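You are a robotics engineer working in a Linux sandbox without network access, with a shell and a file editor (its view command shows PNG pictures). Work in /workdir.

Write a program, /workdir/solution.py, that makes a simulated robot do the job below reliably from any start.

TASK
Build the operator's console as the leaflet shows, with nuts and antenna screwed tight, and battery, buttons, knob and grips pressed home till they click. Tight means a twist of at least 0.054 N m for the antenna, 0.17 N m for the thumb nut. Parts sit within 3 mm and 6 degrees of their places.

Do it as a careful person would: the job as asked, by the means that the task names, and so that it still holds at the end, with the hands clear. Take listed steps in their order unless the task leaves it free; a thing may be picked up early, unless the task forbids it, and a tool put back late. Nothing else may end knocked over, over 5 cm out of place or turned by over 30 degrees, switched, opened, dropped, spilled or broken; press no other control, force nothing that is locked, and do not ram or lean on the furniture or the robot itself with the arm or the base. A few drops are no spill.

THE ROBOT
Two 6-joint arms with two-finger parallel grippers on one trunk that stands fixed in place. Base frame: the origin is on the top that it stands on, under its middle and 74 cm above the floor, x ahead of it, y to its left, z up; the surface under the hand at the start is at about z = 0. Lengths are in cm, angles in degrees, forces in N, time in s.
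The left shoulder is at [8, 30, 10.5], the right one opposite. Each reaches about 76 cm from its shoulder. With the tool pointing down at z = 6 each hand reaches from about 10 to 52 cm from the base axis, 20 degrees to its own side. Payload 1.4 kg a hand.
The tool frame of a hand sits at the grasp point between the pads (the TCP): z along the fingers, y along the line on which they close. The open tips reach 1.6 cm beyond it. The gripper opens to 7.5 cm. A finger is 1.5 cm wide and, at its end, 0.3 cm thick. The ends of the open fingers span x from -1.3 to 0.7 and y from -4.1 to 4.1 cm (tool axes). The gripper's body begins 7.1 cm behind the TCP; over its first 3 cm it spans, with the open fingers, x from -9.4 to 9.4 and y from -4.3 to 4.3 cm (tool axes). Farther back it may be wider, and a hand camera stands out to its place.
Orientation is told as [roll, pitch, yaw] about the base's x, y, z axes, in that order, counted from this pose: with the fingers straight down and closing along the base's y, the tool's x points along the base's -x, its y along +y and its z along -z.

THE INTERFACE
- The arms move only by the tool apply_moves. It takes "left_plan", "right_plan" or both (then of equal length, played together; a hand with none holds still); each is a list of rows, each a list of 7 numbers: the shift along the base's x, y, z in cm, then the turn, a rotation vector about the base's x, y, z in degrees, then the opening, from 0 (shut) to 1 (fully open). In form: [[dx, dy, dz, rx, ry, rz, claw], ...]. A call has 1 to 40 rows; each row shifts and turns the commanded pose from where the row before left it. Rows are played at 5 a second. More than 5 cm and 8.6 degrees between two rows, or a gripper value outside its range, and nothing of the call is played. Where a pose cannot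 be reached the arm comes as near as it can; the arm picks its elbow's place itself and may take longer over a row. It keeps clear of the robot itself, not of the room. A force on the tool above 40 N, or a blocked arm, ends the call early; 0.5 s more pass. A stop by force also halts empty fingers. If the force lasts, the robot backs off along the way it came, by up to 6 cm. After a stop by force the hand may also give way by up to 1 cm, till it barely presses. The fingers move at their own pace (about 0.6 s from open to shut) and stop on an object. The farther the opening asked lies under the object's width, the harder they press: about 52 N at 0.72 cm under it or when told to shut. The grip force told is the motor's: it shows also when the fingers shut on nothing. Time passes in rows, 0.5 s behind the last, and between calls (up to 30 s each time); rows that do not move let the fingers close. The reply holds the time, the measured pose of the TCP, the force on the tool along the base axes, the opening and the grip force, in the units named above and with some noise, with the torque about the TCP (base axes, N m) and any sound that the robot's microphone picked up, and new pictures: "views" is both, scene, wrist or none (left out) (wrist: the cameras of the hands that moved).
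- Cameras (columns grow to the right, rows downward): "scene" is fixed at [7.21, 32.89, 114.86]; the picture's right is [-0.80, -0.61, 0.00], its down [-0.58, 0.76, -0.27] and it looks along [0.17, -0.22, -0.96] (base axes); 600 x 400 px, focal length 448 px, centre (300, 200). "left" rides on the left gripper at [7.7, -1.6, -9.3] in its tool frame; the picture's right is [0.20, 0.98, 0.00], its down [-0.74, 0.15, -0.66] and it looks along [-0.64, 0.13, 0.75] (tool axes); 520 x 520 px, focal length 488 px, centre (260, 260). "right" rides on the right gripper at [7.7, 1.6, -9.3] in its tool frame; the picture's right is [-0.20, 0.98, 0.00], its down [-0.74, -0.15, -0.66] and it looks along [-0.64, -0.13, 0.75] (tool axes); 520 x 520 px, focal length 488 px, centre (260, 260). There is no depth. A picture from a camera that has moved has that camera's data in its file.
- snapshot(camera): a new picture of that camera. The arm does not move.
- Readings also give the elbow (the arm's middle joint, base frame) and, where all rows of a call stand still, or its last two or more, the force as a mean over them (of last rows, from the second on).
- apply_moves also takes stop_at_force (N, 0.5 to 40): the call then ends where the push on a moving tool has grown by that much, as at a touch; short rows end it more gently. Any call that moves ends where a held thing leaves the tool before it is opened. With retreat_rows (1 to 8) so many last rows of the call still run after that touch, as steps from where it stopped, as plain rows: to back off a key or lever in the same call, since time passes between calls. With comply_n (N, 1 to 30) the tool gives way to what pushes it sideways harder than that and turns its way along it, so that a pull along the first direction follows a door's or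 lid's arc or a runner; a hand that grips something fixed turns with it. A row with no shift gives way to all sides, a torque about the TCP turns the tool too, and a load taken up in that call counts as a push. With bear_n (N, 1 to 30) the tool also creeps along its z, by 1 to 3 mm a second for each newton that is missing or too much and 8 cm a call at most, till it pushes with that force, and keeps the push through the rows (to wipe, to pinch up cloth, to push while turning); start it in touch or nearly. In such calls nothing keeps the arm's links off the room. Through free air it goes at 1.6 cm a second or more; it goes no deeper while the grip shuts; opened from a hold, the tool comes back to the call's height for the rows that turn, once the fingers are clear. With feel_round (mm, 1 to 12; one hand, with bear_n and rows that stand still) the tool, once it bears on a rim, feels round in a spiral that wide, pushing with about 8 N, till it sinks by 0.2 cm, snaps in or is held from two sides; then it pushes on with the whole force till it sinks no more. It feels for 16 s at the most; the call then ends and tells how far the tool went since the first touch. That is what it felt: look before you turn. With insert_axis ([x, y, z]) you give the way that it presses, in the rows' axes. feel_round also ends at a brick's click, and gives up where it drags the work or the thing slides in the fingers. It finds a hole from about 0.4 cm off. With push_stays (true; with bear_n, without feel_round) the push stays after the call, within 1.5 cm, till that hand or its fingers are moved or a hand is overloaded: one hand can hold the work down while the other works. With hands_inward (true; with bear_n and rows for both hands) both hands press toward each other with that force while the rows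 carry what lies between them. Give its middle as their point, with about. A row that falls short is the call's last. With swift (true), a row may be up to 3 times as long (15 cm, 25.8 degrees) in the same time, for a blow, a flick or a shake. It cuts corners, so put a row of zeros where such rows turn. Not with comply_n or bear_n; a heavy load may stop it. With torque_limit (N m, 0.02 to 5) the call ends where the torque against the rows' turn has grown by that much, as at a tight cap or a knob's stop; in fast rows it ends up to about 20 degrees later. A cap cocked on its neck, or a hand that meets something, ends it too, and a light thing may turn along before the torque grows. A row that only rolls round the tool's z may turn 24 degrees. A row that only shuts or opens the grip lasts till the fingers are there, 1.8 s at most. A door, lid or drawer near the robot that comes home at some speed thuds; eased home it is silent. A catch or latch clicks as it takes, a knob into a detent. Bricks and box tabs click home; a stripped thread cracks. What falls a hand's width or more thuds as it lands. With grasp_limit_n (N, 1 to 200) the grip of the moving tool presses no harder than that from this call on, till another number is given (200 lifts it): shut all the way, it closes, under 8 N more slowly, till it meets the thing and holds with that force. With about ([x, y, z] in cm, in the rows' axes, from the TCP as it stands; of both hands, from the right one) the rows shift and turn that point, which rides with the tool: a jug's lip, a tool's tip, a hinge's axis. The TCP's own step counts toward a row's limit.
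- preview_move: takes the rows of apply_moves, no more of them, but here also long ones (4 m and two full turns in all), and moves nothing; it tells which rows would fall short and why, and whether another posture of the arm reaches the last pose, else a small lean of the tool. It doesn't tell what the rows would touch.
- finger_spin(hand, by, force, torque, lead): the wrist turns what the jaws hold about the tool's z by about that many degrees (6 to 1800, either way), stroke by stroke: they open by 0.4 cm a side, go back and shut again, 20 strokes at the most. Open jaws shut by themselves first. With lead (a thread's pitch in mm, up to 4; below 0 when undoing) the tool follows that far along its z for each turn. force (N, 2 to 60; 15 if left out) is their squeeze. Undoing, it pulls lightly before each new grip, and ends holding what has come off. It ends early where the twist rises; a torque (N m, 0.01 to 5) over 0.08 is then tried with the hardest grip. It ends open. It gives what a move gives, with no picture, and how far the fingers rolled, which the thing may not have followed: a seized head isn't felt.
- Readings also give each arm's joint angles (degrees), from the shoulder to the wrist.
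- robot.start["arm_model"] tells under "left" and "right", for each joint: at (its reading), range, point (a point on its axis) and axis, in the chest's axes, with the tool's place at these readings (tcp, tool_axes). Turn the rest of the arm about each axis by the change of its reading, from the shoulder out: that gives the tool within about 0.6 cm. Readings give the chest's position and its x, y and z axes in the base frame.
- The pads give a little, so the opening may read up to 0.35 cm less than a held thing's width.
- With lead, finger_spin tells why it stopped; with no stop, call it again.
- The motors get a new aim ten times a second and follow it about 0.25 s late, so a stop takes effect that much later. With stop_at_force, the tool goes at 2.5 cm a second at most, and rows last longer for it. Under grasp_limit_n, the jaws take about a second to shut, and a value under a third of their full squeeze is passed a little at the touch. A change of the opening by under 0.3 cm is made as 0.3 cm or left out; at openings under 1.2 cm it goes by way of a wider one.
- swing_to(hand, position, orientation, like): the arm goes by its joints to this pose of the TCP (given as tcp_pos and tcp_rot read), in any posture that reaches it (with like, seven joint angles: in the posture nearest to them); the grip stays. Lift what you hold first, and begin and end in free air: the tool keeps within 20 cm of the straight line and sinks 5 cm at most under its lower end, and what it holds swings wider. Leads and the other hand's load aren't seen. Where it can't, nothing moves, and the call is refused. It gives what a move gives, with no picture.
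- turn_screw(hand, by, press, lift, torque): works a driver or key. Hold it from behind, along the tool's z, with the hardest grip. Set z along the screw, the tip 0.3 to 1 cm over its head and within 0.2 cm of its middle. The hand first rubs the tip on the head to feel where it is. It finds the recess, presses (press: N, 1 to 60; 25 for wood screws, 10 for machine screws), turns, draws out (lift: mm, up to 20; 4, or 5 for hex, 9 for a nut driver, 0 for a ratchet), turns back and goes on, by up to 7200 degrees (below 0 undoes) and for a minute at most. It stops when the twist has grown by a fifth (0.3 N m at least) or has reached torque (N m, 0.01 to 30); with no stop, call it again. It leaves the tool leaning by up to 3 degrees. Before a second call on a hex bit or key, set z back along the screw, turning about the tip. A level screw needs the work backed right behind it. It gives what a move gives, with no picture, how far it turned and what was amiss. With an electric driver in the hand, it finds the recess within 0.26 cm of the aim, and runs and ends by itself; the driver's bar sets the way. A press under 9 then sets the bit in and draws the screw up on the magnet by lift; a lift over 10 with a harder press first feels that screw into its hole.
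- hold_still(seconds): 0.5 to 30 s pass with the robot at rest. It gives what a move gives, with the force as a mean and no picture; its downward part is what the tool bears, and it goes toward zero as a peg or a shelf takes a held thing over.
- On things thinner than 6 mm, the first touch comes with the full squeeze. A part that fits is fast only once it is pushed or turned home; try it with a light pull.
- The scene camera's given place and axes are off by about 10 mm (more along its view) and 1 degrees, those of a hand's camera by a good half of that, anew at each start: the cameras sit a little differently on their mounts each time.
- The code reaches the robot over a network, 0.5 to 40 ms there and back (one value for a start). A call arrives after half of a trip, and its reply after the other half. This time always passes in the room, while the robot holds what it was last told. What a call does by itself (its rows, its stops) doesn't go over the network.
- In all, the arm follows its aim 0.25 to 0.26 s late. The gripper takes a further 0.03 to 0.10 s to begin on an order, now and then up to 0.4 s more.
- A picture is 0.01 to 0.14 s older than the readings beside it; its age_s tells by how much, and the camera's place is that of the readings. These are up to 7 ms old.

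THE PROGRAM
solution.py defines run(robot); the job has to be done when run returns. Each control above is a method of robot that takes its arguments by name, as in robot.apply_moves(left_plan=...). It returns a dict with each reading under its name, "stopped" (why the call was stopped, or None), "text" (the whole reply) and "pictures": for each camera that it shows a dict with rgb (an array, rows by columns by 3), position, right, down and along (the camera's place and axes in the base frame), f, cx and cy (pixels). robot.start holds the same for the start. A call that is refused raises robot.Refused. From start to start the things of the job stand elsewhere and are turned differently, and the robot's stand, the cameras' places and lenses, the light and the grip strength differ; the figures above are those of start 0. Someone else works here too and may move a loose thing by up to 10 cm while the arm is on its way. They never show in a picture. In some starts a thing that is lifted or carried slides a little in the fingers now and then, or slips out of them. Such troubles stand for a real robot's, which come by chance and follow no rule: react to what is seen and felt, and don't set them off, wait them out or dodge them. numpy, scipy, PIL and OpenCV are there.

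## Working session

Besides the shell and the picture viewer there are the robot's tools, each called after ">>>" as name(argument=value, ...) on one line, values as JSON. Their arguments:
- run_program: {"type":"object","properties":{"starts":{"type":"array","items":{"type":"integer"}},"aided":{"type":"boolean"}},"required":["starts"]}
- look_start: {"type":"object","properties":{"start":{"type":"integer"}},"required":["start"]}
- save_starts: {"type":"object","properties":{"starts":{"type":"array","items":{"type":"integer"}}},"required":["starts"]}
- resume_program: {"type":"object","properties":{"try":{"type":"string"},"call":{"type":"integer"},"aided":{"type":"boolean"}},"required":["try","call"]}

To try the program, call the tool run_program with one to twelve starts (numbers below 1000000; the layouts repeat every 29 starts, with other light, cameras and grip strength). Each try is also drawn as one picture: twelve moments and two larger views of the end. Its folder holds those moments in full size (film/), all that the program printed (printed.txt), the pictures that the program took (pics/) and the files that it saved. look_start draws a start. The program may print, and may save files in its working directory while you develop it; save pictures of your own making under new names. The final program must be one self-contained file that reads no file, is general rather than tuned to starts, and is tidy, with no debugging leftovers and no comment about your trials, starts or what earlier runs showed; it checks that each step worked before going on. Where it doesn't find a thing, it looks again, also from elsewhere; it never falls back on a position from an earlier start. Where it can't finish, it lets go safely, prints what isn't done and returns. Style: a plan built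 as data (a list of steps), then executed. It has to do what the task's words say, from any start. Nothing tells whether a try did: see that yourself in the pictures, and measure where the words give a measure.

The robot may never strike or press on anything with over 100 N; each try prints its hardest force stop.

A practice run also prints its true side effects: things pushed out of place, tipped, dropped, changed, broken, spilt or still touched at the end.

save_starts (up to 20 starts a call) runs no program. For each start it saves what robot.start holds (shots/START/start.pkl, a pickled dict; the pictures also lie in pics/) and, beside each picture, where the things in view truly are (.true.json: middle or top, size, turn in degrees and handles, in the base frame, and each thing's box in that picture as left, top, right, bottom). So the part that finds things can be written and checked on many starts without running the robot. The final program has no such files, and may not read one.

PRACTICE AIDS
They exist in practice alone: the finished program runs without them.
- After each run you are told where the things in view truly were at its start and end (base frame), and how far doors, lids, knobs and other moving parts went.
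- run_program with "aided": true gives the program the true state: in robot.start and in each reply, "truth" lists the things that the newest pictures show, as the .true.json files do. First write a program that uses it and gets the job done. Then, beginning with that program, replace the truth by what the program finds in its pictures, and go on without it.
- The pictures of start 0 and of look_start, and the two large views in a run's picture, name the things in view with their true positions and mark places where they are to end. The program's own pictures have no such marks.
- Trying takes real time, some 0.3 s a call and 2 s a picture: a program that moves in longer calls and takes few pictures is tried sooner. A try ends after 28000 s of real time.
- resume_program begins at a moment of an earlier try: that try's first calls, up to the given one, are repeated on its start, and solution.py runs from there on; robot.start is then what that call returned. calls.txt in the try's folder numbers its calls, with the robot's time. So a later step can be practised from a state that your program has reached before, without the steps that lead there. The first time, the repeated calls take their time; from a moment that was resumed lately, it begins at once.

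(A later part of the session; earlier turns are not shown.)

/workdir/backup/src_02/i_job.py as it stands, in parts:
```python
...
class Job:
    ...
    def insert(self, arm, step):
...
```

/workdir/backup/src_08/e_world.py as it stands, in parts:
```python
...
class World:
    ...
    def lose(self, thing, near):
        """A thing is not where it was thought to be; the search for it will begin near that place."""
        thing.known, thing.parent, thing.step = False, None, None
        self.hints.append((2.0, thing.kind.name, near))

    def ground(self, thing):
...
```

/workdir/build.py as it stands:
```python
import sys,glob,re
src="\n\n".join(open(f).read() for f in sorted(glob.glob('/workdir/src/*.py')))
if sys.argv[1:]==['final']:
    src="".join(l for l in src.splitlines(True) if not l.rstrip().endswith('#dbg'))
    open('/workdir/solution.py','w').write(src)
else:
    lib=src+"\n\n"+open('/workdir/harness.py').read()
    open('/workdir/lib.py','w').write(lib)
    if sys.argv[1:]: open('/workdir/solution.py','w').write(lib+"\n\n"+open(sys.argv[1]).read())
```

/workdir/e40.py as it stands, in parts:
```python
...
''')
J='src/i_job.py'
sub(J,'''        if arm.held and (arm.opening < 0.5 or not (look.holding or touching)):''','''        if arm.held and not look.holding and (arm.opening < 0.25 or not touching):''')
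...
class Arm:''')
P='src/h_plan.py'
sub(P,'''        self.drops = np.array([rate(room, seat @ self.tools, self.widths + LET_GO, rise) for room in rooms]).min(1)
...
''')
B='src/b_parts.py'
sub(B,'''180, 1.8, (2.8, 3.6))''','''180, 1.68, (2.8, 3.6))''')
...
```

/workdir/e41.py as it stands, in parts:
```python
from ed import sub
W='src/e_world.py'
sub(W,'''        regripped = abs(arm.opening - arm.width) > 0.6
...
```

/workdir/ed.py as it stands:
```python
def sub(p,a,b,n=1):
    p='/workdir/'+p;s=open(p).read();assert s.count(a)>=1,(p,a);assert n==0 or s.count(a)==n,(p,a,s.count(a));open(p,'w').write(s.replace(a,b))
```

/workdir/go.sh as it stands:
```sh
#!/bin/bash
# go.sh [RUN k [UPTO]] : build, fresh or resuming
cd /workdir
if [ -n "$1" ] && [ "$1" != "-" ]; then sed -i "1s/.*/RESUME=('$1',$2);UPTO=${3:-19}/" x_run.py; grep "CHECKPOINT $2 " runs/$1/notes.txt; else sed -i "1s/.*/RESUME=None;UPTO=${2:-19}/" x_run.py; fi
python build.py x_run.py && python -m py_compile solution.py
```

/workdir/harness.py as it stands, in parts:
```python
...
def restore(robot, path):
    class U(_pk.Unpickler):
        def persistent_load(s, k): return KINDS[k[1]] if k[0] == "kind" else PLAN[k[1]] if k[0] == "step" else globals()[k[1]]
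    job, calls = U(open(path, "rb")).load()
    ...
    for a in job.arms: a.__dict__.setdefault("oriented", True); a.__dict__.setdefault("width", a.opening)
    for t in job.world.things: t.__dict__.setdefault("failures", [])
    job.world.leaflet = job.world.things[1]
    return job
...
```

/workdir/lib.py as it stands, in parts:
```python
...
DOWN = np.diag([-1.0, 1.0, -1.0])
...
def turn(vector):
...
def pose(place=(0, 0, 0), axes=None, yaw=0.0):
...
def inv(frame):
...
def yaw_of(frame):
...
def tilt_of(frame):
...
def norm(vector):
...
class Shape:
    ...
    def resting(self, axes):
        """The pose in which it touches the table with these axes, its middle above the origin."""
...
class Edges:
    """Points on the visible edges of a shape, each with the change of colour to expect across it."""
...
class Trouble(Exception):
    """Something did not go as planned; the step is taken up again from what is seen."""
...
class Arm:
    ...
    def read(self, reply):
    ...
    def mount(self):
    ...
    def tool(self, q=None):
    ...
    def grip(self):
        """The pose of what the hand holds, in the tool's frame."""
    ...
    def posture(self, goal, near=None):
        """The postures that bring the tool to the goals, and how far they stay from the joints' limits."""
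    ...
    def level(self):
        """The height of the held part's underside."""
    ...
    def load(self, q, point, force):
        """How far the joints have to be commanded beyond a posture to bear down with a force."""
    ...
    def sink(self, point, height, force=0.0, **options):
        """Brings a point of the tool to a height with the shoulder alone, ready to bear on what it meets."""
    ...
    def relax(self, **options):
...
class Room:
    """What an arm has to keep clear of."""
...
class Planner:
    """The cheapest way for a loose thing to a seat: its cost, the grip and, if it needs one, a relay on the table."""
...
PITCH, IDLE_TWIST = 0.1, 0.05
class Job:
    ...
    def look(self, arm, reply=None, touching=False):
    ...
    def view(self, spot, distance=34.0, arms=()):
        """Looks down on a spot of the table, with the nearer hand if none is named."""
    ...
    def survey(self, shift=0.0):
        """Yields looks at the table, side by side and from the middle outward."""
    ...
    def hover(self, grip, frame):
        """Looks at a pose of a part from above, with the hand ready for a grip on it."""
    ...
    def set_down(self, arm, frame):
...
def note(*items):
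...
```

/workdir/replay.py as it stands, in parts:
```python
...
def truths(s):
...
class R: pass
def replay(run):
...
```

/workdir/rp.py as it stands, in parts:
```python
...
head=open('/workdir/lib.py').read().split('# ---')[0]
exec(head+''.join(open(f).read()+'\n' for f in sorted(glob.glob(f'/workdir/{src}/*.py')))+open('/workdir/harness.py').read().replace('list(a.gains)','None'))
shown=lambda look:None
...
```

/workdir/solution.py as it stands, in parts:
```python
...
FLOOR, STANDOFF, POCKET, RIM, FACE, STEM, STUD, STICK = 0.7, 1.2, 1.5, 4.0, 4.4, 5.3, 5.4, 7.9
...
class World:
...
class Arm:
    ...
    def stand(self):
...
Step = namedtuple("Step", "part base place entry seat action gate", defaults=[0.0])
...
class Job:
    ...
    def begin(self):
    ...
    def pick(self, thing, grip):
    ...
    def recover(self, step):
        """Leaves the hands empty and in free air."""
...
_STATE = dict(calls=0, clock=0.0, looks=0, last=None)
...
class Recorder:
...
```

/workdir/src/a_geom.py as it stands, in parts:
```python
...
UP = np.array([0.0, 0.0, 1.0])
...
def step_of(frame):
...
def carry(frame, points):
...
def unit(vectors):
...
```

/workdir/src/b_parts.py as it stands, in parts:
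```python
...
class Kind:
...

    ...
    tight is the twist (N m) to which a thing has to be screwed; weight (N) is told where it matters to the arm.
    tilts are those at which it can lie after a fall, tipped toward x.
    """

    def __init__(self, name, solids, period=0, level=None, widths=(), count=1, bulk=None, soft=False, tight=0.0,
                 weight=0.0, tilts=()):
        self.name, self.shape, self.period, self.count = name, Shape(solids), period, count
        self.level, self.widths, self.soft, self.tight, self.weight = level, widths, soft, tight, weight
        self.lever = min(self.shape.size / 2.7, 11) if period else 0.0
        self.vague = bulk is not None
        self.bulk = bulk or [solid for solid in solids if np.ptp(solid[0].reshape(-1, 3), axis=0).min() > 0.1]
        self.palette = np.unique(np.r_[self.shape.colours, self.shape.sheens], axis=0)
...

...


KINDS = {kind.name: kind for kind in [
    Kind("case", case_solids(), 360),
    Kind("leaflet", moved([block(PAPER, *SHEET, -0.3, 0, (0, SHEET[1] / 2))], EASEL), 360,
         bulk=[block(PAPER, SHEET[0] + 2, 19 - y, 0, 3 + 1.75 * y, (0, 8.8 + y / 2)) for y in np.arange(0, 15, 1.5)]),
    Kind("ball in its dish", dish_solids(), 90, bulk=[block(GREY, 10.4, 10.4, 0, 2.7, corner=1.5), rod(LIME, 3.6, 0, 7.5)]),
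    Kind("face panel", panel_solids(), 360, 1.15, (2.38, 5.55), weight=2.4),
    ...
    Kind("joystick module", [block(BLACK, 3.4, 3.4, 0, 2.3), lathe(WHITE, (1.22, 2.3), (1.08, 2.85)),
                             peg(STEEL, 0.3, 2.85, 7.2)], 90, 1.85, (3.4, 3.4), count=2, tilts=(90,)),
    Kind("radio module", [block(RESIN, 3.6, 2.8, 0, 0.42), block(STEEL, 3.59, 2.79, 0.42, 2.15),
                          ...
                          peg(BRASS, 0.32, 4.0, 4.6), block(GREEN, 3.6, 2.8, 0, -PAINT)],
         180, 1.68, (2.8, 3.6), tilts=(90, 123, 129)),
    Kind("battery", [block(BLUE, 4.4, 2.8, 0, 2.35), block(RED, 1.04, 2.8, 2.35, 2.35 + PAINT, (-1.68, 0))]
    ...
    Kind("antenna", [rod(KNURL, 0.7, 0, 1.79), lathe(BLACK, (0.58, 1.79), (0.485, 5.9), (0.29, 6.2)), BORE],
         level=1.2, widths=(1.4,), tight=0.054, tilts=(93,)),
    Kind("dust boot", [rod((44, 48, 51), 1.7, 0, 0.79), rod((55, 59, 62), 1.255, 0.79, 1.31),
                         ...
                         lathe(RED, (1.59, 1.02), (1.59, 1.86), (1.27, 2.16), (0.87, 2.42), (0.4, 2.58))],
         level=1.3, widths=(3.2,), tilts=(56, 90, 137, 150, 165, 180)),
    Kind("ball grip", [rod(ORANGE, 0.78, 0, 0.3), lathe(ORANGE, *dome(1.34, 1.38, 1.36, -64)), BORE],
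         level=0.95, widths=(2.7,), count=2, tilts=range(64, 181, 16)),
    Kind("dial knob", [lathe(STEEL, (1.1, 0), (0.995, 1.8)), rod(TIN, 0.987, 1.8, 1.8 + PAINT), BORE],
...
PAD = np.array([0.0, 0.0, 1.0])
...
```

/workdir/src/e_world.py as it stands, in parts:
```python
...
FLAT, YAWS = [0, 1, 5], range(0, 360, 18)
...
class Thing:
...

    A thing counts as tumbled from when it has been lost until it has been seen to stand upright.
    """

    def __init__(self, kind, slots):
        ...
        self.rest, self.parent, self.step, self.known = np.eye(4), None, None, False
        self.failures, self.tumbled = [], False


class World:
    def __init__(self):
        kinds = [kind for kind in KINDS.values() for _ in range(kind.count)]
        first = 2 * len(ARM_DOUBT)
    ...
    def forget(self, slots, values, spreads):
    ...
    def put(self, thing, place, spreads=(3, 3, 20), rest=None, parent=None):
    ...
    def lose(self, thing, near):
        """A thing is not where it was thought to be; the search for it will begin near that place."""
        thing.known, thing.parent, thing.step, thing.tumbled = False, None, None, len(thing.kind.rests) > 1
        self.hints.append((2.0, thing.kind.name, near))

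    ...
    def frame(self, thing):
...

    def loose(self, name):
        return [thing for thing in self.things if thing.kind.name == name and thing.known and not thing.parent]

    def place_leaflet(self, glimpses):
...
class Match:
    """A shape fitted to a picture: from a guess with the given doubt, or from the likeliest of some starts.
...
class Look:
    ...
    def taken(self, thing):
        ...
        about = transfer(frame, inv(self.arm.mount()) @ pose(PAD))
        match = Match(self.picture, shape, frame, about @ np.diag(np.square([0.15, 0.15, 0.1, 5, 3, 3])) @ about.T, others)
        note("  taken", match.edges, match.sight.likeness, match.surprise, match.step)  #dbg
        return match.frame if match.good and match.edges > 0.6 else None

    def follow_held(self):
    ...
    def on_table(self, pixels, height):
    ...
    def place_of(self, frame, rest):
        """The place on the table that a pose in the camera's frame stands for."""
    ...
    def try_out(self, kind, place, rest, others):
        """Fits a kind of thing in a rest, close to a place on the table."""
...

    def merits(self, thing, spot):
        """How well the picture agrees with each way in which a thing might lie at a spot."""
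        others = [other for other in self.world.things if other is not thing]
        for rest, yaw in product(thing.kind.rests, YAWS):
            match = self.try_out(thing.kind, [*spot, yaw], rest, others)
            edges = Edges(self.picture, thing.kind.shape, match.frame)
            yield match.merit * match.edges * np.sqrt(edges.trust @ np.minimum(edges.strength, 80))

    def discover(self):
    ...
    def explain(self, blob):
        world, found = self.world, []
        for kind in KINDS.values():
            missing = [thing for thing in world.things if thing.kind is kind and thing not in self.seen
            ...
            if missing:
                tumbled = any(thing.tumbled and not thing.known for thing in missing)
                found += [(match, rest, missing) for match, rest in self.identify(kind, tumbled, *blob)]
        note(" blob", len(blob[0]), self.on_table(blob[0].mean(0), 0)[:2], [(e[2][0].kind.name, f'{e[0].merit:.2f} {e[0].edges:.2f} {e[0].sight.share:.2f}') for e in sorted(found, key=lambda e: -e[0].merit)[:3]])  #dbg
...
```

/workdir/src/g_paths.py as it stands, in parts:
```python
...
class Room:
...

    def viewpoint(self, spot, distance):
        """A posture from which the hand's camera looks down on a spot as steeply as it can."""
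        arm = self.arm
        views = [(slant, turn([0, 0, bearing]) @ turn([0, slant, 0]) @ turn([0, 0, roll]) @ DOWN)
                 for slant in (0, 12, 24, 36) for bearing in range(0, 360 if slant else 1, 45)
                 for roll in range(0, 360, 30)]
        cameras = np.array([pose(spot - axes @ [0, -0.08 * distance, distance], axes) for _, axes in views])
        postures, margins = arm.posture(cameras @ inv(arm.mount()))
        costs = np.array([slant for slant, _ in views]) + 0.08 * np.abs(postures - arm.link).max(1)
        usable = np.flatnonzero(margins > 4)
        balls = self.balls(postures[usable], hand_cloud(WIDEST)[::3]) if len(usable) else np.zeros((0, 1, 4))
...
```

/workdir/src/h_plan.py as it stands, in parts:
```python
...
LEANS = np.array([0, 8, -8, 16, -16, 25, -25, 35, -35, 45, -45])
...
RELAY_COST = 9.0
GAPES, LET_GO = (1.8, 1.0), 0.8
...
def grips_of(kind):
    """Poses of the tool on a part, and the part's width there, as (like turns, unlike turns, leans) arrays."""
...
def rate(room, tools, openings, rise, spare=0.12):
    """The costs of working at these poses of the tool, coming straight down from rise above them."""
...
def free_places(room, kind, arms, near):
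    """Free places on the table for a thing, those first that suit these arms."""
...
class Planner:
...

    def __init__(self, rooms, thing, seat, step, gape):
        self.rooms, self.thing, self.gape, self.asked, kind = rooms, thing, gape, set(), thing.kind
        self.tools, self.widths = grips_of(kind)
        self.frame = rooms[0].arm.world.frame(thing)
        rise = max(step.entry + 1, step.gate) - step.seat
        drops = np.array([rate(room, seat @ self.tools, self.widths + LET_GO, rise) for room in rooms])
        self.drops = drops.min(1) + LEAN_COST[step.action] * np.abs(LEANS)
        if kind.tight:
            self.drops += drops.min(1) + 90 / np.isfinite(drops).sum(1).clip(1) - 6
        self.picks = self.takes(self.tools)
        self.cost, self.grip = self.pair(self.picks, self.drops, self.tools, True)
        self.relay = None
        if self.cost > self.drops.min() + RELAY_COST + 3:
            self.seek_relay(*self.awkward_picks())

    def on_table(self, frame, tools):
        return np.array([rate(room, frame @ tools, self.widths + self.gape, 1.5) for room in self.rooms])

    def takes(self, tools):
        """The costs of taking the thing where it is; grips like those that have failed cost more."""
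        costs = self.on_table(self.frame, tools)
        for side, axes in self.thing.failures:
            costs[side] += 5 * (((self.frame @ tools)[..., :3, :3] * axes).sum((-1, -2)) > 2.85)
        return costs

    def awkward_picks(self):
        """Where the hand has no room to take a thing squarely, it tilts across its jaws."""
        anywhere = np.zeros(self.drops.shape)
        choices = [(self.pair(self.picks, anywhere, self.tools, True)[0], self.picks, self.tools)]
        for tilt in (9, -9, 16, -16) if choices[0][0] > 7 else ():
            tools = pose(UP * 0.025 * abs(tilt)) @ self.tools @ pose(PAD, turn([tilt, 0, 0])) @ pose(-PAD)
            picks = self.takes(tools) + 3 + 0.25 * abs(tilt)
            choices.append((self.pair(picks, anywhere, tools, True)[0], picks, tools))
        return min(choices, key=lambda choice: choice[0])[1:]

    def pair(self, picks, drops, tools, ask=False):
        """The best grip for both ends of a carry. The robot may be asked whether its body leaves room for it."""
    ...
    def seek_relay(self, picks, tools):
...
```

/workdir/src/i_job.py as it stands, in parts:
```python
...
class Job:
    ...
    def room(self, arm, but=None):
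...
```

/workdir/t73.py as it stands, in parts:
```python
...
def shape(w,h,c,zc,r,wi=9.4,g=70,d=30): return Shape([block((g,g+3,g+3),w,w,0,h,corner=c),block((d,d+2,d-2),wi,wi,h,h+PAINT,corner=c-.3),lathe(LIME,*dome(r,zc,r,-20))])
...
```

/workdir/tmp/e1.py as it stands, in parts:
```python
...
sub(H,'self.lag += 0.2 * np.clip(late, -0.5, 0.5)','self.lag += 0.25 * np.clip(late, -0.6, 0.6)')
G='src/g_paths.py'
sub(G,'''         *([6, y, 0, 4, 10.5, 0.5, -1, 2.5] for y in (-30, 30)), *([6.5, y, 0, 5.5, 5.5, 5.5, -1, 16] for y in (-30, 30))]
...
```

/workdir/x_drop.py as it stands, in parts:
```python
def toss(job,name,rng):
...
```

View /workdir/tmp/s.png

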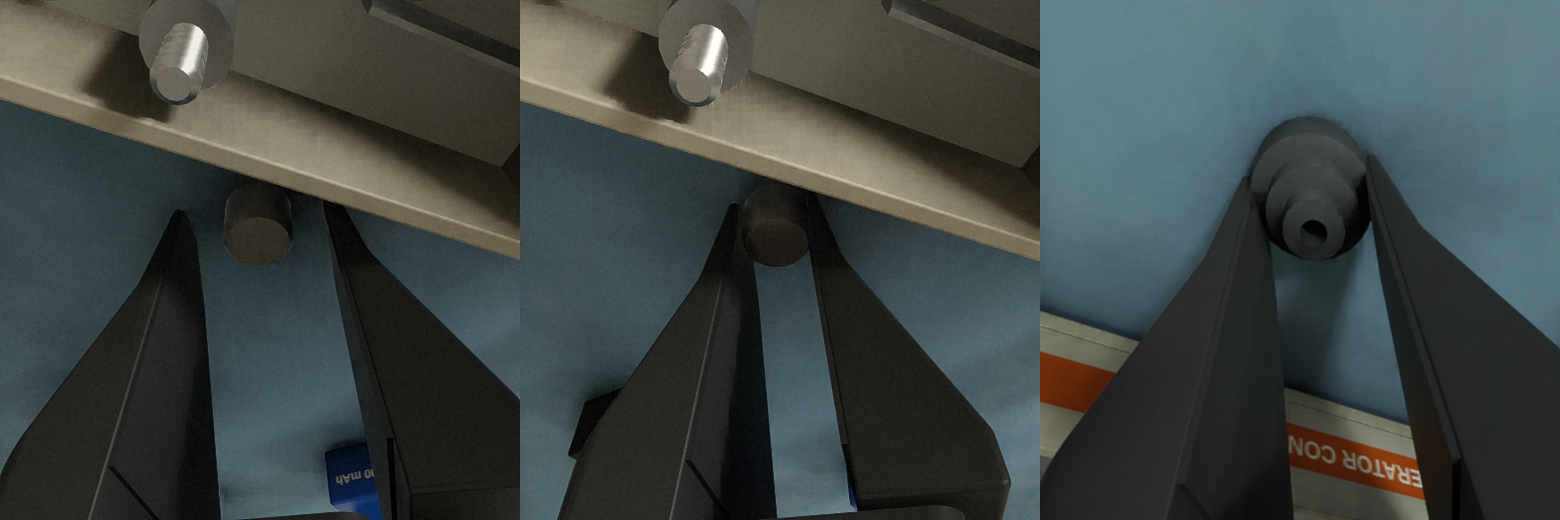

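```bash
cd /workdir; mkdir -p backup/src_08b; cp src/*.py backup/src_08b/; cat > e42.py <<'E'
from ed import sub
W,J,P,G,B='src/e_world.py','src/i_job.py','src/h_plan.py','src/g_paths.py','src/b_parts.py'
sub(W,'''    A thing counts as tumbled from when it has been lost until it has been seen to stand upright.
''','''    A small thing counts as tumbled from when something went wrong with it until it is seen to stand upright.
''')
sub(W,'''        self.failures, self.tumbled = [], False

''','''        self.failures, self.tumbled = [], False

    def upset(self):
        self.tumbled = len(self.kind.rests) > 1

''')
sub(W,'''        thing.known, thing.parent, thing.step, thing.tumbled = False, None, None, len(thing.kind.rests) > 1
''','''        thing.known, thing.parent, thing.step = False, None, None
        thing.upset()
''')
sub(W,'''    def loose(self, name):
        return [thing for thing in self.things if thing.kind.name == name and thing.known and not thing.parent]
''','''    def loose(self, name, known=True):
        return [thing for thing in self.things if thing.kind.name == name and thing.known == known and not thing.parent]
''')
sub(W,'''        match = Match(self.picture, shape, frame, about @ np.diag(np.square([0.15, 0.15, 0.1, 5, 3, 3])) @ about.T, others)
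        note("  taken", match.edges, match.sight.likeness, match.surprise, match.step)  #dbg
        return match.frame if match.good and match.edges > 0.6 else None
''','''        level, tipped = (Match(self.picture, shape, frame, about * np.square(spreads) @ about.T, others)
                         for spreads in ([0.15, 0.15, 0.1, 0.5, 0.5, 2], [0.15, 0.15, 0.1, 5, 3, 3]))
        match = tipped if tipped.edges > max(level.edges + 0.08, 0.6 * tipped.bar) else level
        note("  taken", level.edges, tipped.edges, match.sight.likeness, match.surprise, match.step)  #dbg
        return match.frame if match.edges > 0.43 * match.bar and match.surprise < 20 else None
''')
sub(W,'''    def merits(self, thing, spot):
        """How well the picture agrees with each way in which a thing might lie at a spot."""
        others = [other for other in self.world.things if other is not thing]
        for rest, yaw in product(thing.kind.rests, YAWS):
            match = self.try_out(thing.kind, [*spot, yaw], rest, others)
            edges = Edges(self.picture, thing.kind.shape, match.frame)
            yield match.merit * match.edges * np.sqrt(edges.trust @ np.minimum(edges.strength, 80))
''','''    def attitudes(self, thing):
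        """Each way in which a thing might stand or lie where it is: how well it fits, its place and its rest."""
        others, spot = [other for other in self.world.things if other is not thing], self.world.state[thing.slots[:2]]
        for rest, yaw in product(thing.kind.rests, YAWS):
            match = self.try_out(thing.kind, [*spot, yaw], rest, others)
            edges = Edges(self.picture, thing.kind.shape, match.frame)
            score = match.merit * match.edges * np.sqrt(edges.trust @ np.minimum(edges.strength, 80))
            yield score * (1 if tilt_of(rest) > 1 else 1.2), self.place_of(match.frame, rest), rest
''')
sub(W,'''        world, found = self.world, []
''','''        world, found, spot = self.world, [], self.on_table(blob[0].mean(0), 0)[:2]
''')
sub(W,'''                tumbled = any(thing.tumbled and not thing.known for thing in missing)
''','''                tumbled = any(thing.tumbled and thing.known * norm(world.state[thing.slots[:2]] - spot) < 10
                              for thing in missing)
''')
sub(G,'''    def viewpoint(self, spot, distance):
        """A posture from which the hand's camera looks down on a spot as steeply as it can."""
        arm = self.arm
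        views = [(slant, turn([0, 0, bearing]) @ turn([0, slant, 0]) @ turn([0, 0, roll]) @ DOWN)
                 for slant in (0, 12, 24, 36) for bearing in range(0, 360 if slant else 1, 45)
                 for roll in range(0, 360, 30)]
        cameras = np.array([pose(spot - axes @ [0, -0.08 * distance, distance], axes) for _, axes in views])
        postures, margins = arm.posture(cameras @ inv(arm.mount()))
        costs = np.array([slant for slant, _ in views]) + 0.08 * np.abs(postures - arm.link).max(1)
''','''    def viewpoint(self, spot, distance, way):
        """A posture from which the hand's camera looks at a spot, as nearly along the given way as it can."""
        arm = self.arm
        views = [turn([0, 0, bearing]) @ turn([0, slant, 0]) @ turn([0, 0, roll]) @ DOWN for slant in (0, 12, 24, 36)
                 for bearing in range(0, 360 if slant else 1, 45) for roll in range(0, 360, 30)]
        cameras = np.array([pose(spot - axes @ [0, -0.08 * distance, distance], axes) for axes in views])
        postures, margins = arm.posture(cameras @ inv(arm.mount()))
        costs = np.degrees(np.arccos(np.clip(cameras[:, :3, 2] @ way, -1, 1))) + 0.08 * np.abs(postures - arm.link).max(1)
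''')
sub(B,'''    tilts are those at which it can lie after a fall, tipped toward x.
''','''    tilts are those at which it can lie after a fall, tipped toward x; it is then taken at the height waist.
''')
sub(B,'''weight=0.0, tilts=()):''','''weight=0.0, tilts=(), waist=1.2):''')
sub(B,'''        self.lever = min(self.shape.size / 2.7, 11) if period else 0.0
        self.vague = bulk is not None
''','''        self.lever = min(self.shape.size / 2.7, 11) if period else 0.0
        self.waist, self.vague = waist, bulk is not None
''')
sub(B,"tight=0.054, tilts=(93,))","tight=0.054, tilts=(93,), waist=2.8)")
sub(B,"count=2, tilts=(90,))","count=2, tilts=(90,), waist=1.6)")
sub(B,"tilts=(90, 123, 129))","tilts=(90, 123, 129), waist=1.5)")
sub(B,"tilts=(56, 90, 137, 150, 165, 180))","tilts=(56, 90, 137, 150, 165, 180), waist=1.5)")
sub(B,"tilts=range(64, 181, 16))","tilts=range(64, 181, 16), waist=1.4)")
sub(P,'''    def __init__(self, rooms, thing, seat, step, gape):
        self.rooms, self.thing, self.gape, self.asked, kind = rooms, thing, gape, set(), thing.kind
        self.tools, self.widths = grips_of(kind)
        self.frame = rooms[0].arm.world.frame(thing)
        rise = max(step.entry + 1, step.gate) - step.seat
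''','''    def __init__(self, rooms, thing, seat, step, gape):
        self.rooms, self.thing, self.gape, self.asked = rooms, thing, gape, set()
        self.frame, self.relay = rooms[0].arm.world.frame(thing), None
        if thing.tumbled:
            self.plan_righting(thing.kind, thing.rest)
        else:
            self.plan_fitting(thing.kind, seat, step)

    def plan_fitting(self, kind, seat, step):
        rooms, rise = self.rooms, max(step.entry + 1, step.gate) - step.seat
        self.tools, self.widths = grips_of(kind)
''')
sub(P,'''        self.relay = None
        if self.cost > self.drops.min() + RELAY_COST + 3:
            self.seek_relay(*self.awkward_picks())
''','''        if self.cost > self.drops.min() + RELAY_COST + 3:
            self.seek_relay(*self.awkward_picks())

    def plan_righting(self, kind, rest):
        """A fallen thing is turned up about the line of the jaws, as far as the hand can lean; its weight helps on."""
        tools, self.widths = fallen_grips_of(kind, rest)
        swings = np.array([turn([0, -lean, 0]) @ DOWN for lean in SWINGS])
        tilts = np.degrees(np.arccos(np.clip(tools[..., 2, :3] @ swings[:, 2].T, -1, 1)))
        drops = TILT_COST * tilts[0][..., abs(SWINGS + 5) <= 40].min(-1) + np.where(LEANS < -25, np.inf, 0)
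        first, self.grip = self.pair(self.takes(tools), np.array([drops, drops]), tools, True)
        room, self.cost = self.rooms[self.grip.arm is self.rooms[1].arm], np.inf
        rests = np.array([kind.shape.resting(axes @ self.grip.tool[:3, :3].T) for axes in swings])
        tilts = np.array([tilt_of(one) for one in rests])
        yaws = np.array([[pose(yaw=yaw)] for yaw in range(0, 360, 30)])
        places = (place for place in free_places(room, kind, [room.arm], self.frame[:2, 3]) if not yaw_of(place))
        for count, place in zip(range(60 if np.isfinite(first) else 0), places):
            frames = place @ yaws @ rests
            costs = rate(room, frames @ self.grip.tool, self.grip.width + LET_GO, 2.5, 0.25) + TILT_COST * tilts
            lean = np.sign(np.einsum("i,i", rests[tilts.argmin()][:3, 2], [1, 0, 0]))
            if first + costs.min() < self.cost:
                self.cost, self.relay = first + costs.min(), frames[np.unravel_index(costs.argmin(), costs.shape)]
            if count > 12 and np.isfinite(self.cost):
                return
''')
E
echo
```

```text
(no output)
```

```bash
cd /workdir; python - <<'E'
s=open('e42.py').read()
i=s.index('    def plan_righting');
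s=s[:i]+'''    def plan_righting(self, kind, rest):
        """A fallen thing is turned up about the line of the jaws, as far as the hand can lean; its weight helps on."""
        tools, self.widths = fallen_grips_of(kind, rest)
        tilts = np.degrees(np.arccos(np.clip(tools[..., 2, :3] @ SWINGS[:, 2].T, -1, 1)))
        drops = tilt_cost(tilts[..., LOW_SWINGS].min(-1)) + np.where(LEANS > 25, np.inf, 0)
        first, self.grip = self.pair(self.takes(tools), drops, tools, True)
        arm, tool, width, _ = self.grip
        room, self.cost = self.rooms[arm is self.rooms[1].arm], np.inf
        rests = np.array([kind.shape.resting(axes @ tool[:3, :3].T) for axes in SWINGS])
        turned = np.array([[pose(yaw=yaw)] for yaw in range(0, 360, 30)]) @ rests
        places = (place for place in free_places(room, kind, [arm], self.frame[:2, 3]) if not yaw_of(place))
        for count, place in zip(range(60 if np.isfinite(first) else 0), places):
            outward = turned[..., :2, 2] @ unit(place[:2, 3] - arm.chain.pivots[0, :2])
            costs = rate(room, place @ turned @ tool, width + LET_GO, 2.5, 0.25)
            costs += first + tilt_cost([tilt_of(one) for one in rests]) + 8 * outward.clip(0)
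            if costs.min() < self.cost:
                self.cost, self.relay = costs.min(), place @ turned[np.unravel_index(costs.argmin(), costs.shape)]
            if count > 12 and np.isfinite(self.cost):
                return
\'\'\')
'''
s+='''
sub(P,"""LEAN_COST = {""","""SWINGS, LOW_SWINGS = np.array([turn([0, -lean, 0]) @ DOWN for lean in range(-60, 71, 5)]), slice(5, 22)
LEAN_COST = {""")
sub(P,"""def rate(room""",\'\'\'def fallen_grips_of(kind, rest):
    """The same for a part that has fallen: the jaws close across the way in which it has tipped."""
    x, y, z = carry(rest, UP * kind.waist)
    yaws = range(0, 360, 180 if tilt_of(rest) < 170 or kind.soft else 90)
    levels = np.maximum(z, 0.8 + 0.45 * np.sin(np.radians(np.abs(LEANS))))
    tools = inv(rest) @ [[[pose([x, y, level], turn([0, 0, yaw]) @ turn([0, -lean, 0]) @ DOWN) @ pose(-PAD)
                           for lean, level in zip(LEANS, levels)] for yaw in yaws]]
    return tools, np.ptp(tools[..., :3, 1] @ kind.shape.corners.T, axis=-1).round(1)


def tilt_cost(tilts):
    return 0.5 * np.subtract(tilts, 8).clip(0)


def rate(room\'\'\')
sub(J,"""PITCH, IDLE_TWIST""","""SIDELONG = [turn([0, 0, bearing]) @ turn([0, 36, 0]) @ -UP for bearing in (0, 120, 240)]
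PITCH, IDLE_TWIST""")
sub(J,"def view(self, spot, distance=34.0, arms=()):","def view(self, spot, distance=34.0, arms=(), way=-UP):")
sub(J,"viewpoint(spot, reach)","viewpoint(spot, reach, way)")
sub(J,"""            hints = sorted((hint for hint in world.hints if hint[1] == name), key=lambda hint: -hint[0])
            world.hints = [hint for hint in world.hints if hint[1] != name]
            for _, _, place in hints[:4]:
                if not world.loose(name):
                    self.view(place, 27)
            if world.loose(name) or any(world.loose(name) for _ in self.survey(shift)):
                return world.loose(name)
        raise Trouble(f"the {name} is nowhere to be seen")
""",\'\'\'            for way in (-UP, -UP, *SIDELONG):
                if world.hints[name] and world.loose(name, False):
                    world.hints[name].sort(key=lambda hint: hint[0])
                    self.view(world.hints[name].pop()[1], 27, way=way)
            world.hints[name].clear()
            if world.loose(name) or any(world.loose(name) for _ in self.survey(shift)):
                return world.loose(name)
            for thing in world.loose(name, False):
                thing.upset()
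        raise Trouble(f"the {name} is nowhere to be seen")

    def inspect(self, thing):
        """Looks at a thing from three sides to tell whether it stands, or how it lies."""
        looks = (self.view(self.world.state[thing.slots], 26, way=way) for way in SIDELONG)
        fits = [list(look.attitudes(thing)) for look in looks if look]
        best = max(zip(*fits), key=lambda alike: sum(score for score, _, _ in alike), default=[(0, None, None)])
        score, place, rest = max(best, key=lambda one: one[0])
        rank(self, thing, fits)  #dbg
        if score < 6:
            self.world.lose(thing, self.world.state[thing.slots])
            raise Trouble(f"the {thing.kind.name} cannot be made out")
        thing.rest, thing.known, thing.tumbled = rest, True, tilt_of(rest) > 1
        self.world.forget(thing.slots, place, (0.3, 0.3, 5))
        return thing
\'\'\')
sub(W,"self.case, self.leaflet, self.hints = *self.things[:2], []","self.case, self.leaflet, self.hints = *self.things[:2], {name: [] for name in KINDS}")
sub(W,"self.hints.append((2.0, thing.kind.name, near))","self.hints[thing.kind.name].append((2.0, near))")
sub(W,"world.hints.append((match.merit, kind.name, place))","world.hints[kind.name].append((match.merit, place))")
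sub(J,"""        look = self.hover(grip, before)
        if thing not in look.seen:
            world.lose(thing, before[:2, 3])
        if thing not in look.seen or norm((world.frame(thing) - before)[:2, 3]) > 2:
            thing.failures = thing.failures[:-1]
            raise Trouble(f"the {kind.name} is not where it was")

        def target():
            return world.frame(thing) @ grip.tool

""","""        if thing not in self.hover(grip, before).seen:
            world.lose(thing, before[:2, 3])

        def target():
            step = step_of(inv(before) @ world.frame(thing))
            if not thing.known or norm(step[:3]) > 2 or norm(step[3:5]) > 30:
                thing.failures = thing.failures[:-1]
                raise Trouble(f"the {kind.name} is not where it was")
            return world.frame(thing) @ grip.tool

""")
sub(J,"2.0 if kind.period else 0.0)","2.0 if kind.period or thing.tumbled else 0.0)")
sub(J,"""        if not kind.period:
            world.state""","""        if not kind.period and not thing.tumbled:
            world.state""")
sub(J,"turns = np.array([pose(yaw=yaw) for yaw in range(0, 360, kind.period or 10)])","turns = np.array([pose(axes=turn(yaw * frame[2, :3])) for yaw in range(0, 360, kind.period or 10)])")
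sub(J,"""            if kind.tight:
                costs -=""","""            if kind.tight and not arm.held.tumbled:
                costs -=""")
sub(J,"""        arm.sink(point, -0.2, 2)
        arm.relax()
        there = arm.tool() @ arm.grip()
        self.world.put(thing, [*there[:2, 3], yaw_of(there)], (0.3, 0.3, 3))
""","""        arm.sink(point, frame[2, 3] - 0.2, 2)
        arm.relax()
        there = arm.tool() @ arm.grip()
        self.world.put(thing, [*there[:2, 3], yaw_of(there)], (0.3, 0.3, 3))
        if thing.tumbled:
            self.world.lose(thing, there[:2, 3])
""")
sub(J,"""            if any(feet_near""","""            things = [thing for thing in things if not thing.tumbled] or [self.inspect(things[0])]
            if any(feet_near""")
sub(J,"""        for _ in range(3):
            plan = self.plan(step)""","""        for _ in range(6):
            plan = self.plan(step)""")
sub(J,"""                            self.set_down(arm, frame)
""","""                            self.set_down(arm, frame @ thing.rest if thing.tumbled else frame)
""")
sub(J,"""            thing.known |= thing.step == step
""","""            thing.known |= thing.step == step
            if thing.kind.name == step.part and not thing.parent:
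                thing.upset()
""")
'''
open('e42.py','w').write(s)
E
python e42.py; cat >> harness.py <<'E'
def rank(job, thing, fits):
    if not fits: return note("INSPECT no views")
    S = np.array([[f[0] for f in one] for one in fits]); T = S.sum(0); n = len(YAWS); out = []
    for r in np.argsort(-T.reshape(-1, n).max(1))[:4]:
        i = r * n + T[r * n:(r + 1) * n].argmax(); b = fits[S[:, i].argmax()][i]
        out.append(f"r{r} tilt {tilt_of(b[2]):.0f} yaw {b[1][2]:.0f} {S[:, i].round()} opp {T[r * n + (i + n // 2) % n]:.0f}")
    note("INSPECT", thing.kind.name, np.array(fits[0][T.argmax()][1]), *out)
    for a in job.arms:
        for t in (a.reply or {}).get("truth") or []:
            if t["name"] == thing.kind.name: note("TRUTH", a.name, t["name"], np.array(t["centre"]), t.get("yaw"), "tilt", t.get("tilt"), "foot", t["foot_top_z"])
E
python - <<'E'
import sys; sys.path.insert(0,'/workdir')
from ed import sub
sub('/workdir/harness.py','''t.__dict__.setdefault("failures", [])''','''t.__dict__.setdefault("failures", []); t.__dict__.setdefault("tumbled", False)
    if isinstance(job.world.hints, list): job.world.hints = {name: [] for name in KINDS}''')
E
./go.sh - ; cat x_run.py; cat t27.py; grep -n "def step_of" -A5 src/a_geom.py;  grep -n "def tilt_of" -A3 src/a_geom.py
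```

```text
RESUME=None;UPTO=19
def run(robot):
    import traceback
    if RESUME: job=restore(robot,f'/workdir/runs/{RESUME[0]}/ck{RESUME[1]:02d}.pkl');first=RESUME[1]
    else:
        job=Job(Recorder(robot));first=0
        job.begin()
    n=first
    try:
        for n in range(first,UPTO):
            checkpoint(job,n)
            _STATE['limit']=min(_STATE['clock']+800,3600) if _STATE['clock'] else 9999
            if not job.install(PLAN[n]):
                print('FAILED step',n);break
        else:
            checkpoint(job,UPTO)
            for arm in job.arms: job.park(arm)
    except Exception as e:
        print('step',n,repr(e));note(traceback.format_exc())
    print('cpu',round(_tm.process_time()))
exec(open('/workdir/replay.py').read())
cases=pickle.load(open('/workdir/tmp/cases.pkl','rb'))
Room.permits=lambda s,t,o:True
for s in map(int,sys.argv[1:]):
    r=R();r.start=pickle.load(open(f'/workdir/shots/{s}/start.pkl','rb'));job=Job(r);w=job.world
    c=cases[s];w.put(w.case,c);job.wall=c[1]+58;w.put(w.things[1],(c[0]+24.5,c[1],-90))
    for n,p,y in truths(s):
        ts=[t for t in w.things if t.kind.name==n]
        if any(t.known and norm(w.state[t.slots[:2]]-p[:2])<1 for t in ts): continue
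        t=next((t for t in ts if not t.known),None)
        if t: w.put(t,(*p[:2],y))
    out=[];t0=_tm.process_time();rng=np.random.default_rng(s)
    for st in PLAN:
        seat=w.frame(w.case)@pose([*st.place,st.seat]);txt=''
        if not w.loose(st.part):
            t=next(t for t in w.things if t.kind.name==st.part and not t.known);w.put(t,(20,[-12,12][s%2],0));txt='?'
        for k in range(3):
            P=min((Planner([job.room(a,t) for a in job.arms],t,seat,st,1.8) for t in w.loose(st.part)),key=lambda p:p.cost)
            lean=np.degrees(np.arcsin(-(P.grip.tool[:3,0])[2]))
            txt+=f'{P.grip.arm.name[0]}{lean:.0f}'+(f'({P.cost:.0f})' if P.cost>12+8*(P.relay is not None) else '')
            if P.relay is None: break
            txt+='>';w.put(P.thing,(*P.relay[:2,3],yaw_of(P.relay)))
        w.put(P.thing,(*st.place,0),rest=pose(UP*st.seat),parent=w.case);txt=txt.replace('-0','0');out+=[st.part[:4]+':'+txt]*('(' in txt or '>' in txt or st.part[0]=='f')
    print(s,f'{c[0]:.0f},{c[1]:.0f}',*out,f'{_tm.process_time()-t0:.0f}s',flush=True)
42:def step_of(frame):
43-    return np.r_[frame[:3, 3], turn_of(frame)]
44-
45-
46-def inv(frame):
47-    return pose(-frame[:3, :3].T @ frame[:3, 3], frame[:3, :3].T)
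65:def tilt_of(frame):
66-    return np.degrees(np.arccos(np.clip(frame[2, 2], -1, 1)))
67-
68-Traceback (most recent call last):
  File "<stdin>", line 3, in <module>
  File "/workdir/ed.py", line 2, in sub
    p='/workdir/'+p;s=open(p).read();assert s.count(a)>=1,(p,a);assert n==0 or s.count(a)==n,(p,a,s.count(a));open(p,'w').write(s.replace(a,b))
                      ~~~~^^^
FileNotFoundError: [Errno 2] No such file or directory: '/workdir//workdir/harness.py'
```

```bash
cd /workdir; python - <<'E'
from ed import sub
sub('harness.py','''t.__dict__.setdefault("failures", [])''','''t.__dict__.setdefault("failures", []); t.__dict__.setdefault("tumbled", False)
    if isinstance(job.world.hints, list): job.world.hints = {name: [] for name in KINDS}''')
sub('src/i_job.py','norm(step[3:5]) > 30','norm(step[3:]) > 30')
E
./go.sh -; cat > t78.py <<'E'
exec(open('/workdir/replay.py').read())
cases=pickle.load(open('/workdir/tmp/cases.pkl','rb'))
Room.permits=lambda s,t,o:True
for s in map(int,sys.argv[1:]):
    r=R();r.start=pickle.load(open(f'/workdir/shots/{s}/start.pkl','rb'));job=Job(r);w=job.world
    c=cases[s];w.put(w.case,c);job.wall=c[1]+58;w.put(w.things[1],(c[0]+24.5,c[1],-90))
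    for n,p,y in truths(s):
        ts=[t for t in w.things if t.kind.name==n]
        if any(t.known and norm(w.state[t.slots[:2]]-p[:2])<1 for t in ts): continue
        t=next((t for t in ts if not t.known),None)
        if t: w.put(t,(*p[:2],y))
    out=[];t0=_tm.process_time();rng=np.random.default_rng(s)
    for t in w.things:
        if len(t.kind.rests)<2 or not t.known: continue
        keep=w.state[t.slots].copy()
        w.put(t,(*keep[:2],rng.uniform(0,360)),rest=t.kind.rests[rng.integers(1,len(t.kind.rests))]);t.tumbled=True
        P=Planner([job.room(a,t) for a in job.arms],t,None,None,1.8)
        lean=lambda T:np.degrees(np.arcsin(T[2,0]))
        out.append(f'{t.kind.name[:5]}({keep[0]:.0f},{keep[1]:.0f}):{tilt_of(t.rest):.0f}'+(f'>{tilt_of(P.relay):.0f} {P.grip.arm.name[0]}{-lean(P.frame@P.grip.tool):.0f}/{-lean(P.relay@P.grip.tool):.0f} c{P.cost:.0f}' if P.relay is not None else ' NONE'))
        w.put(t,keep);t.tumbled=False
    print(s,' | '.join(out),f'{_tm.process_time()-t0:.0f}s',flush=True)
E
cd scratch; NOTES=/dev/null python ../t78.py 1 2 3 4
```

```text
1 joyst(31,15):90>25 l25/-40 c26 | joyst(12,-11):90>20 r-25/45 c24 | radio(44,-12):129>79 r-0/50 c87 | batte(19,15):180>100 l-35/45 c108 | anten(51,-42):93>23 r25/-45 c29 | dust (15,-17):90>29 r-16/45 c33 | dust (51,-19):130>65 r25/-40 c67 | ball (14,27):160>80 l-35/45 c86 | ball (35,-56):160>80 r-35/45 c86 | thumb(32,31):90>37 l-8/45 c41 | thumb(12,-49):180>100 r-35/45 c105 | green(52,-61):180>120 r25/-35 c120 | yello(31,20):91>26 l25/-40 c27 | blue (20,-43):180>110 r-35/35 c107 23s
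2 joyst(18,4):90>24 r-16/50 c34 | joyst(12,-14):90>24 r-16/50 c31 | radio(47,-11):123>48 r-25/50 c57 | batte(49,-5):90>25 r25/-40 c26 | anten(30,-54):93>18 r-25/50 c28 | dust (27,17):180>100 l-35/45 c108 | dust (15,-44):90>42 r8/-40 c40 | ball (10,15):96>51 l-0/45 c55 | thumb(20,-18):90 NONE | thumb(42,-46):180>100 r-35/45 c105 | green(32,-30):180>110 r-35/35 c107 | yello(28,4):180>110 l-35/35 c110 | blue (50,-19):180>120 r25/-35 c120 | white(20,-4):91>30 r-16/45 c37 21s
3 joyst(30,18):90>10 l-35/45 c15 | joyst(12,-50):90>25 r25/-40 c27 | radio(46,-10):129>44 r-35/50 c53 | batte(10,2):180>95 l-35/50 c103 | anten(42,-49):93>23 r25/-45 c27 | dust (50,-2):90>25 r25/-40 c27 | dust (17,-17):90>20 r-25/45 c27 | ball (23,22):112>32 l-35/45 c37 | ball (45,-58):112>47 r25/-40 c48 | thumb(18,-6):90>37 r-8/45 c40 | thumb(53,-23):90>20 r-25/45 c24 | yello(45,2):180>110 l-35/35 c107 | blue (30,-39):91>11 r-35/45 c14 | white(37,11):180>110 l-35/35 c107 20s
4 joyst(47,-2):90>48 r8/50 c59 | radio(53,7):129 NONE | batte(42,-12):180>105 r-25/50 c114 | anten(40,-38):93>8 r-35/50 c16 | dust (17,20):130>90 l-0/-40 c87 | dust (23,-51):180>100 r-35/45 c104 | ball (11,17):80>10 l-25/45 c14 | ball (11,-17):128>48 r-35/45 c52 | thumb(30,26):180>100 l-35/45 c105 | thumb(19,0):90>45 l-0/45 c53 | green(34,-22):180>110 r-35/35 c107 | yello(21,26):91>21 l-25/45 c25 | blue (27,-55):180>110 r-35/35 c107 | white(30,38):91>26 l25/-40 c27 17s
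```

```bash
cd /workdir; python - <<'E'
s=open('x_drop.py').read()
s=s[:s.index('def run(robot)')]+'''def stand(job,thing,step):
    w=job.world;loose=World.loose
    w.loose=lambda name,known=True:[t for t in loose(w,name,known) if t is thing]
    try:
        for k in range(7):
            try:
                plan=job.plan(step)
                if not thing.tumbled: return note('STANDS',step.part,'after',k)
                note('RIGHT',step.part,'tilt',tilt_of(thing.rest),'to',tilt_of(plan.relay))
                job.pick(thing,plan.grip);job.set_down(plan.grip.arm,plan.relay)
            except (Trouble,job.robot.Refused) as e:
                note('TROUBLE',str(e));job.recover(step)
        note('LIES',step.part)
    finally: del w.loose
def run(robot):
    import traceback
    job=Job(Recorder(robot));job.begin();w=job.world
    rng=np.random.default_rng(int(abs(robot.start['left_tcp_pos'][1])*100+robot.start['right_tcp_pos'][2]*1000))
    names=["joystick module","radio module","battery","thumb nut","antenna","green button","white button","stop button","dial knob","dust boot","ball grip"]
    for name in rng.permutation(names)[:COUNT]:
        name=str(name);step=Step(name,"case",(0,0),STEM,4.6,"lay")
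        if _STATE['clock']>LAST: break
        _STATE['limit']=_STATE['clock']+400
        try:
            thing,arm,frame=toss(job,name,rng)
            w.lose(thing,arm.tool()[:2,3]);job.recover(step)
            stand(job,thing,step)
        except Exception as e:
            note('ERROR',repr(e),'' if isinstance(e,Trouble) else traceback.format_exc());_STATE['limit']=1e9;job.recover(step)
    print('cpu',round(_tm.process_time()))
COUNT,LAST=3,380
'''
open('x_drop.py','w').write(s)
E
python build.py x_drop.py && python -m py_compile solution.py
```

```text
(no output)
```

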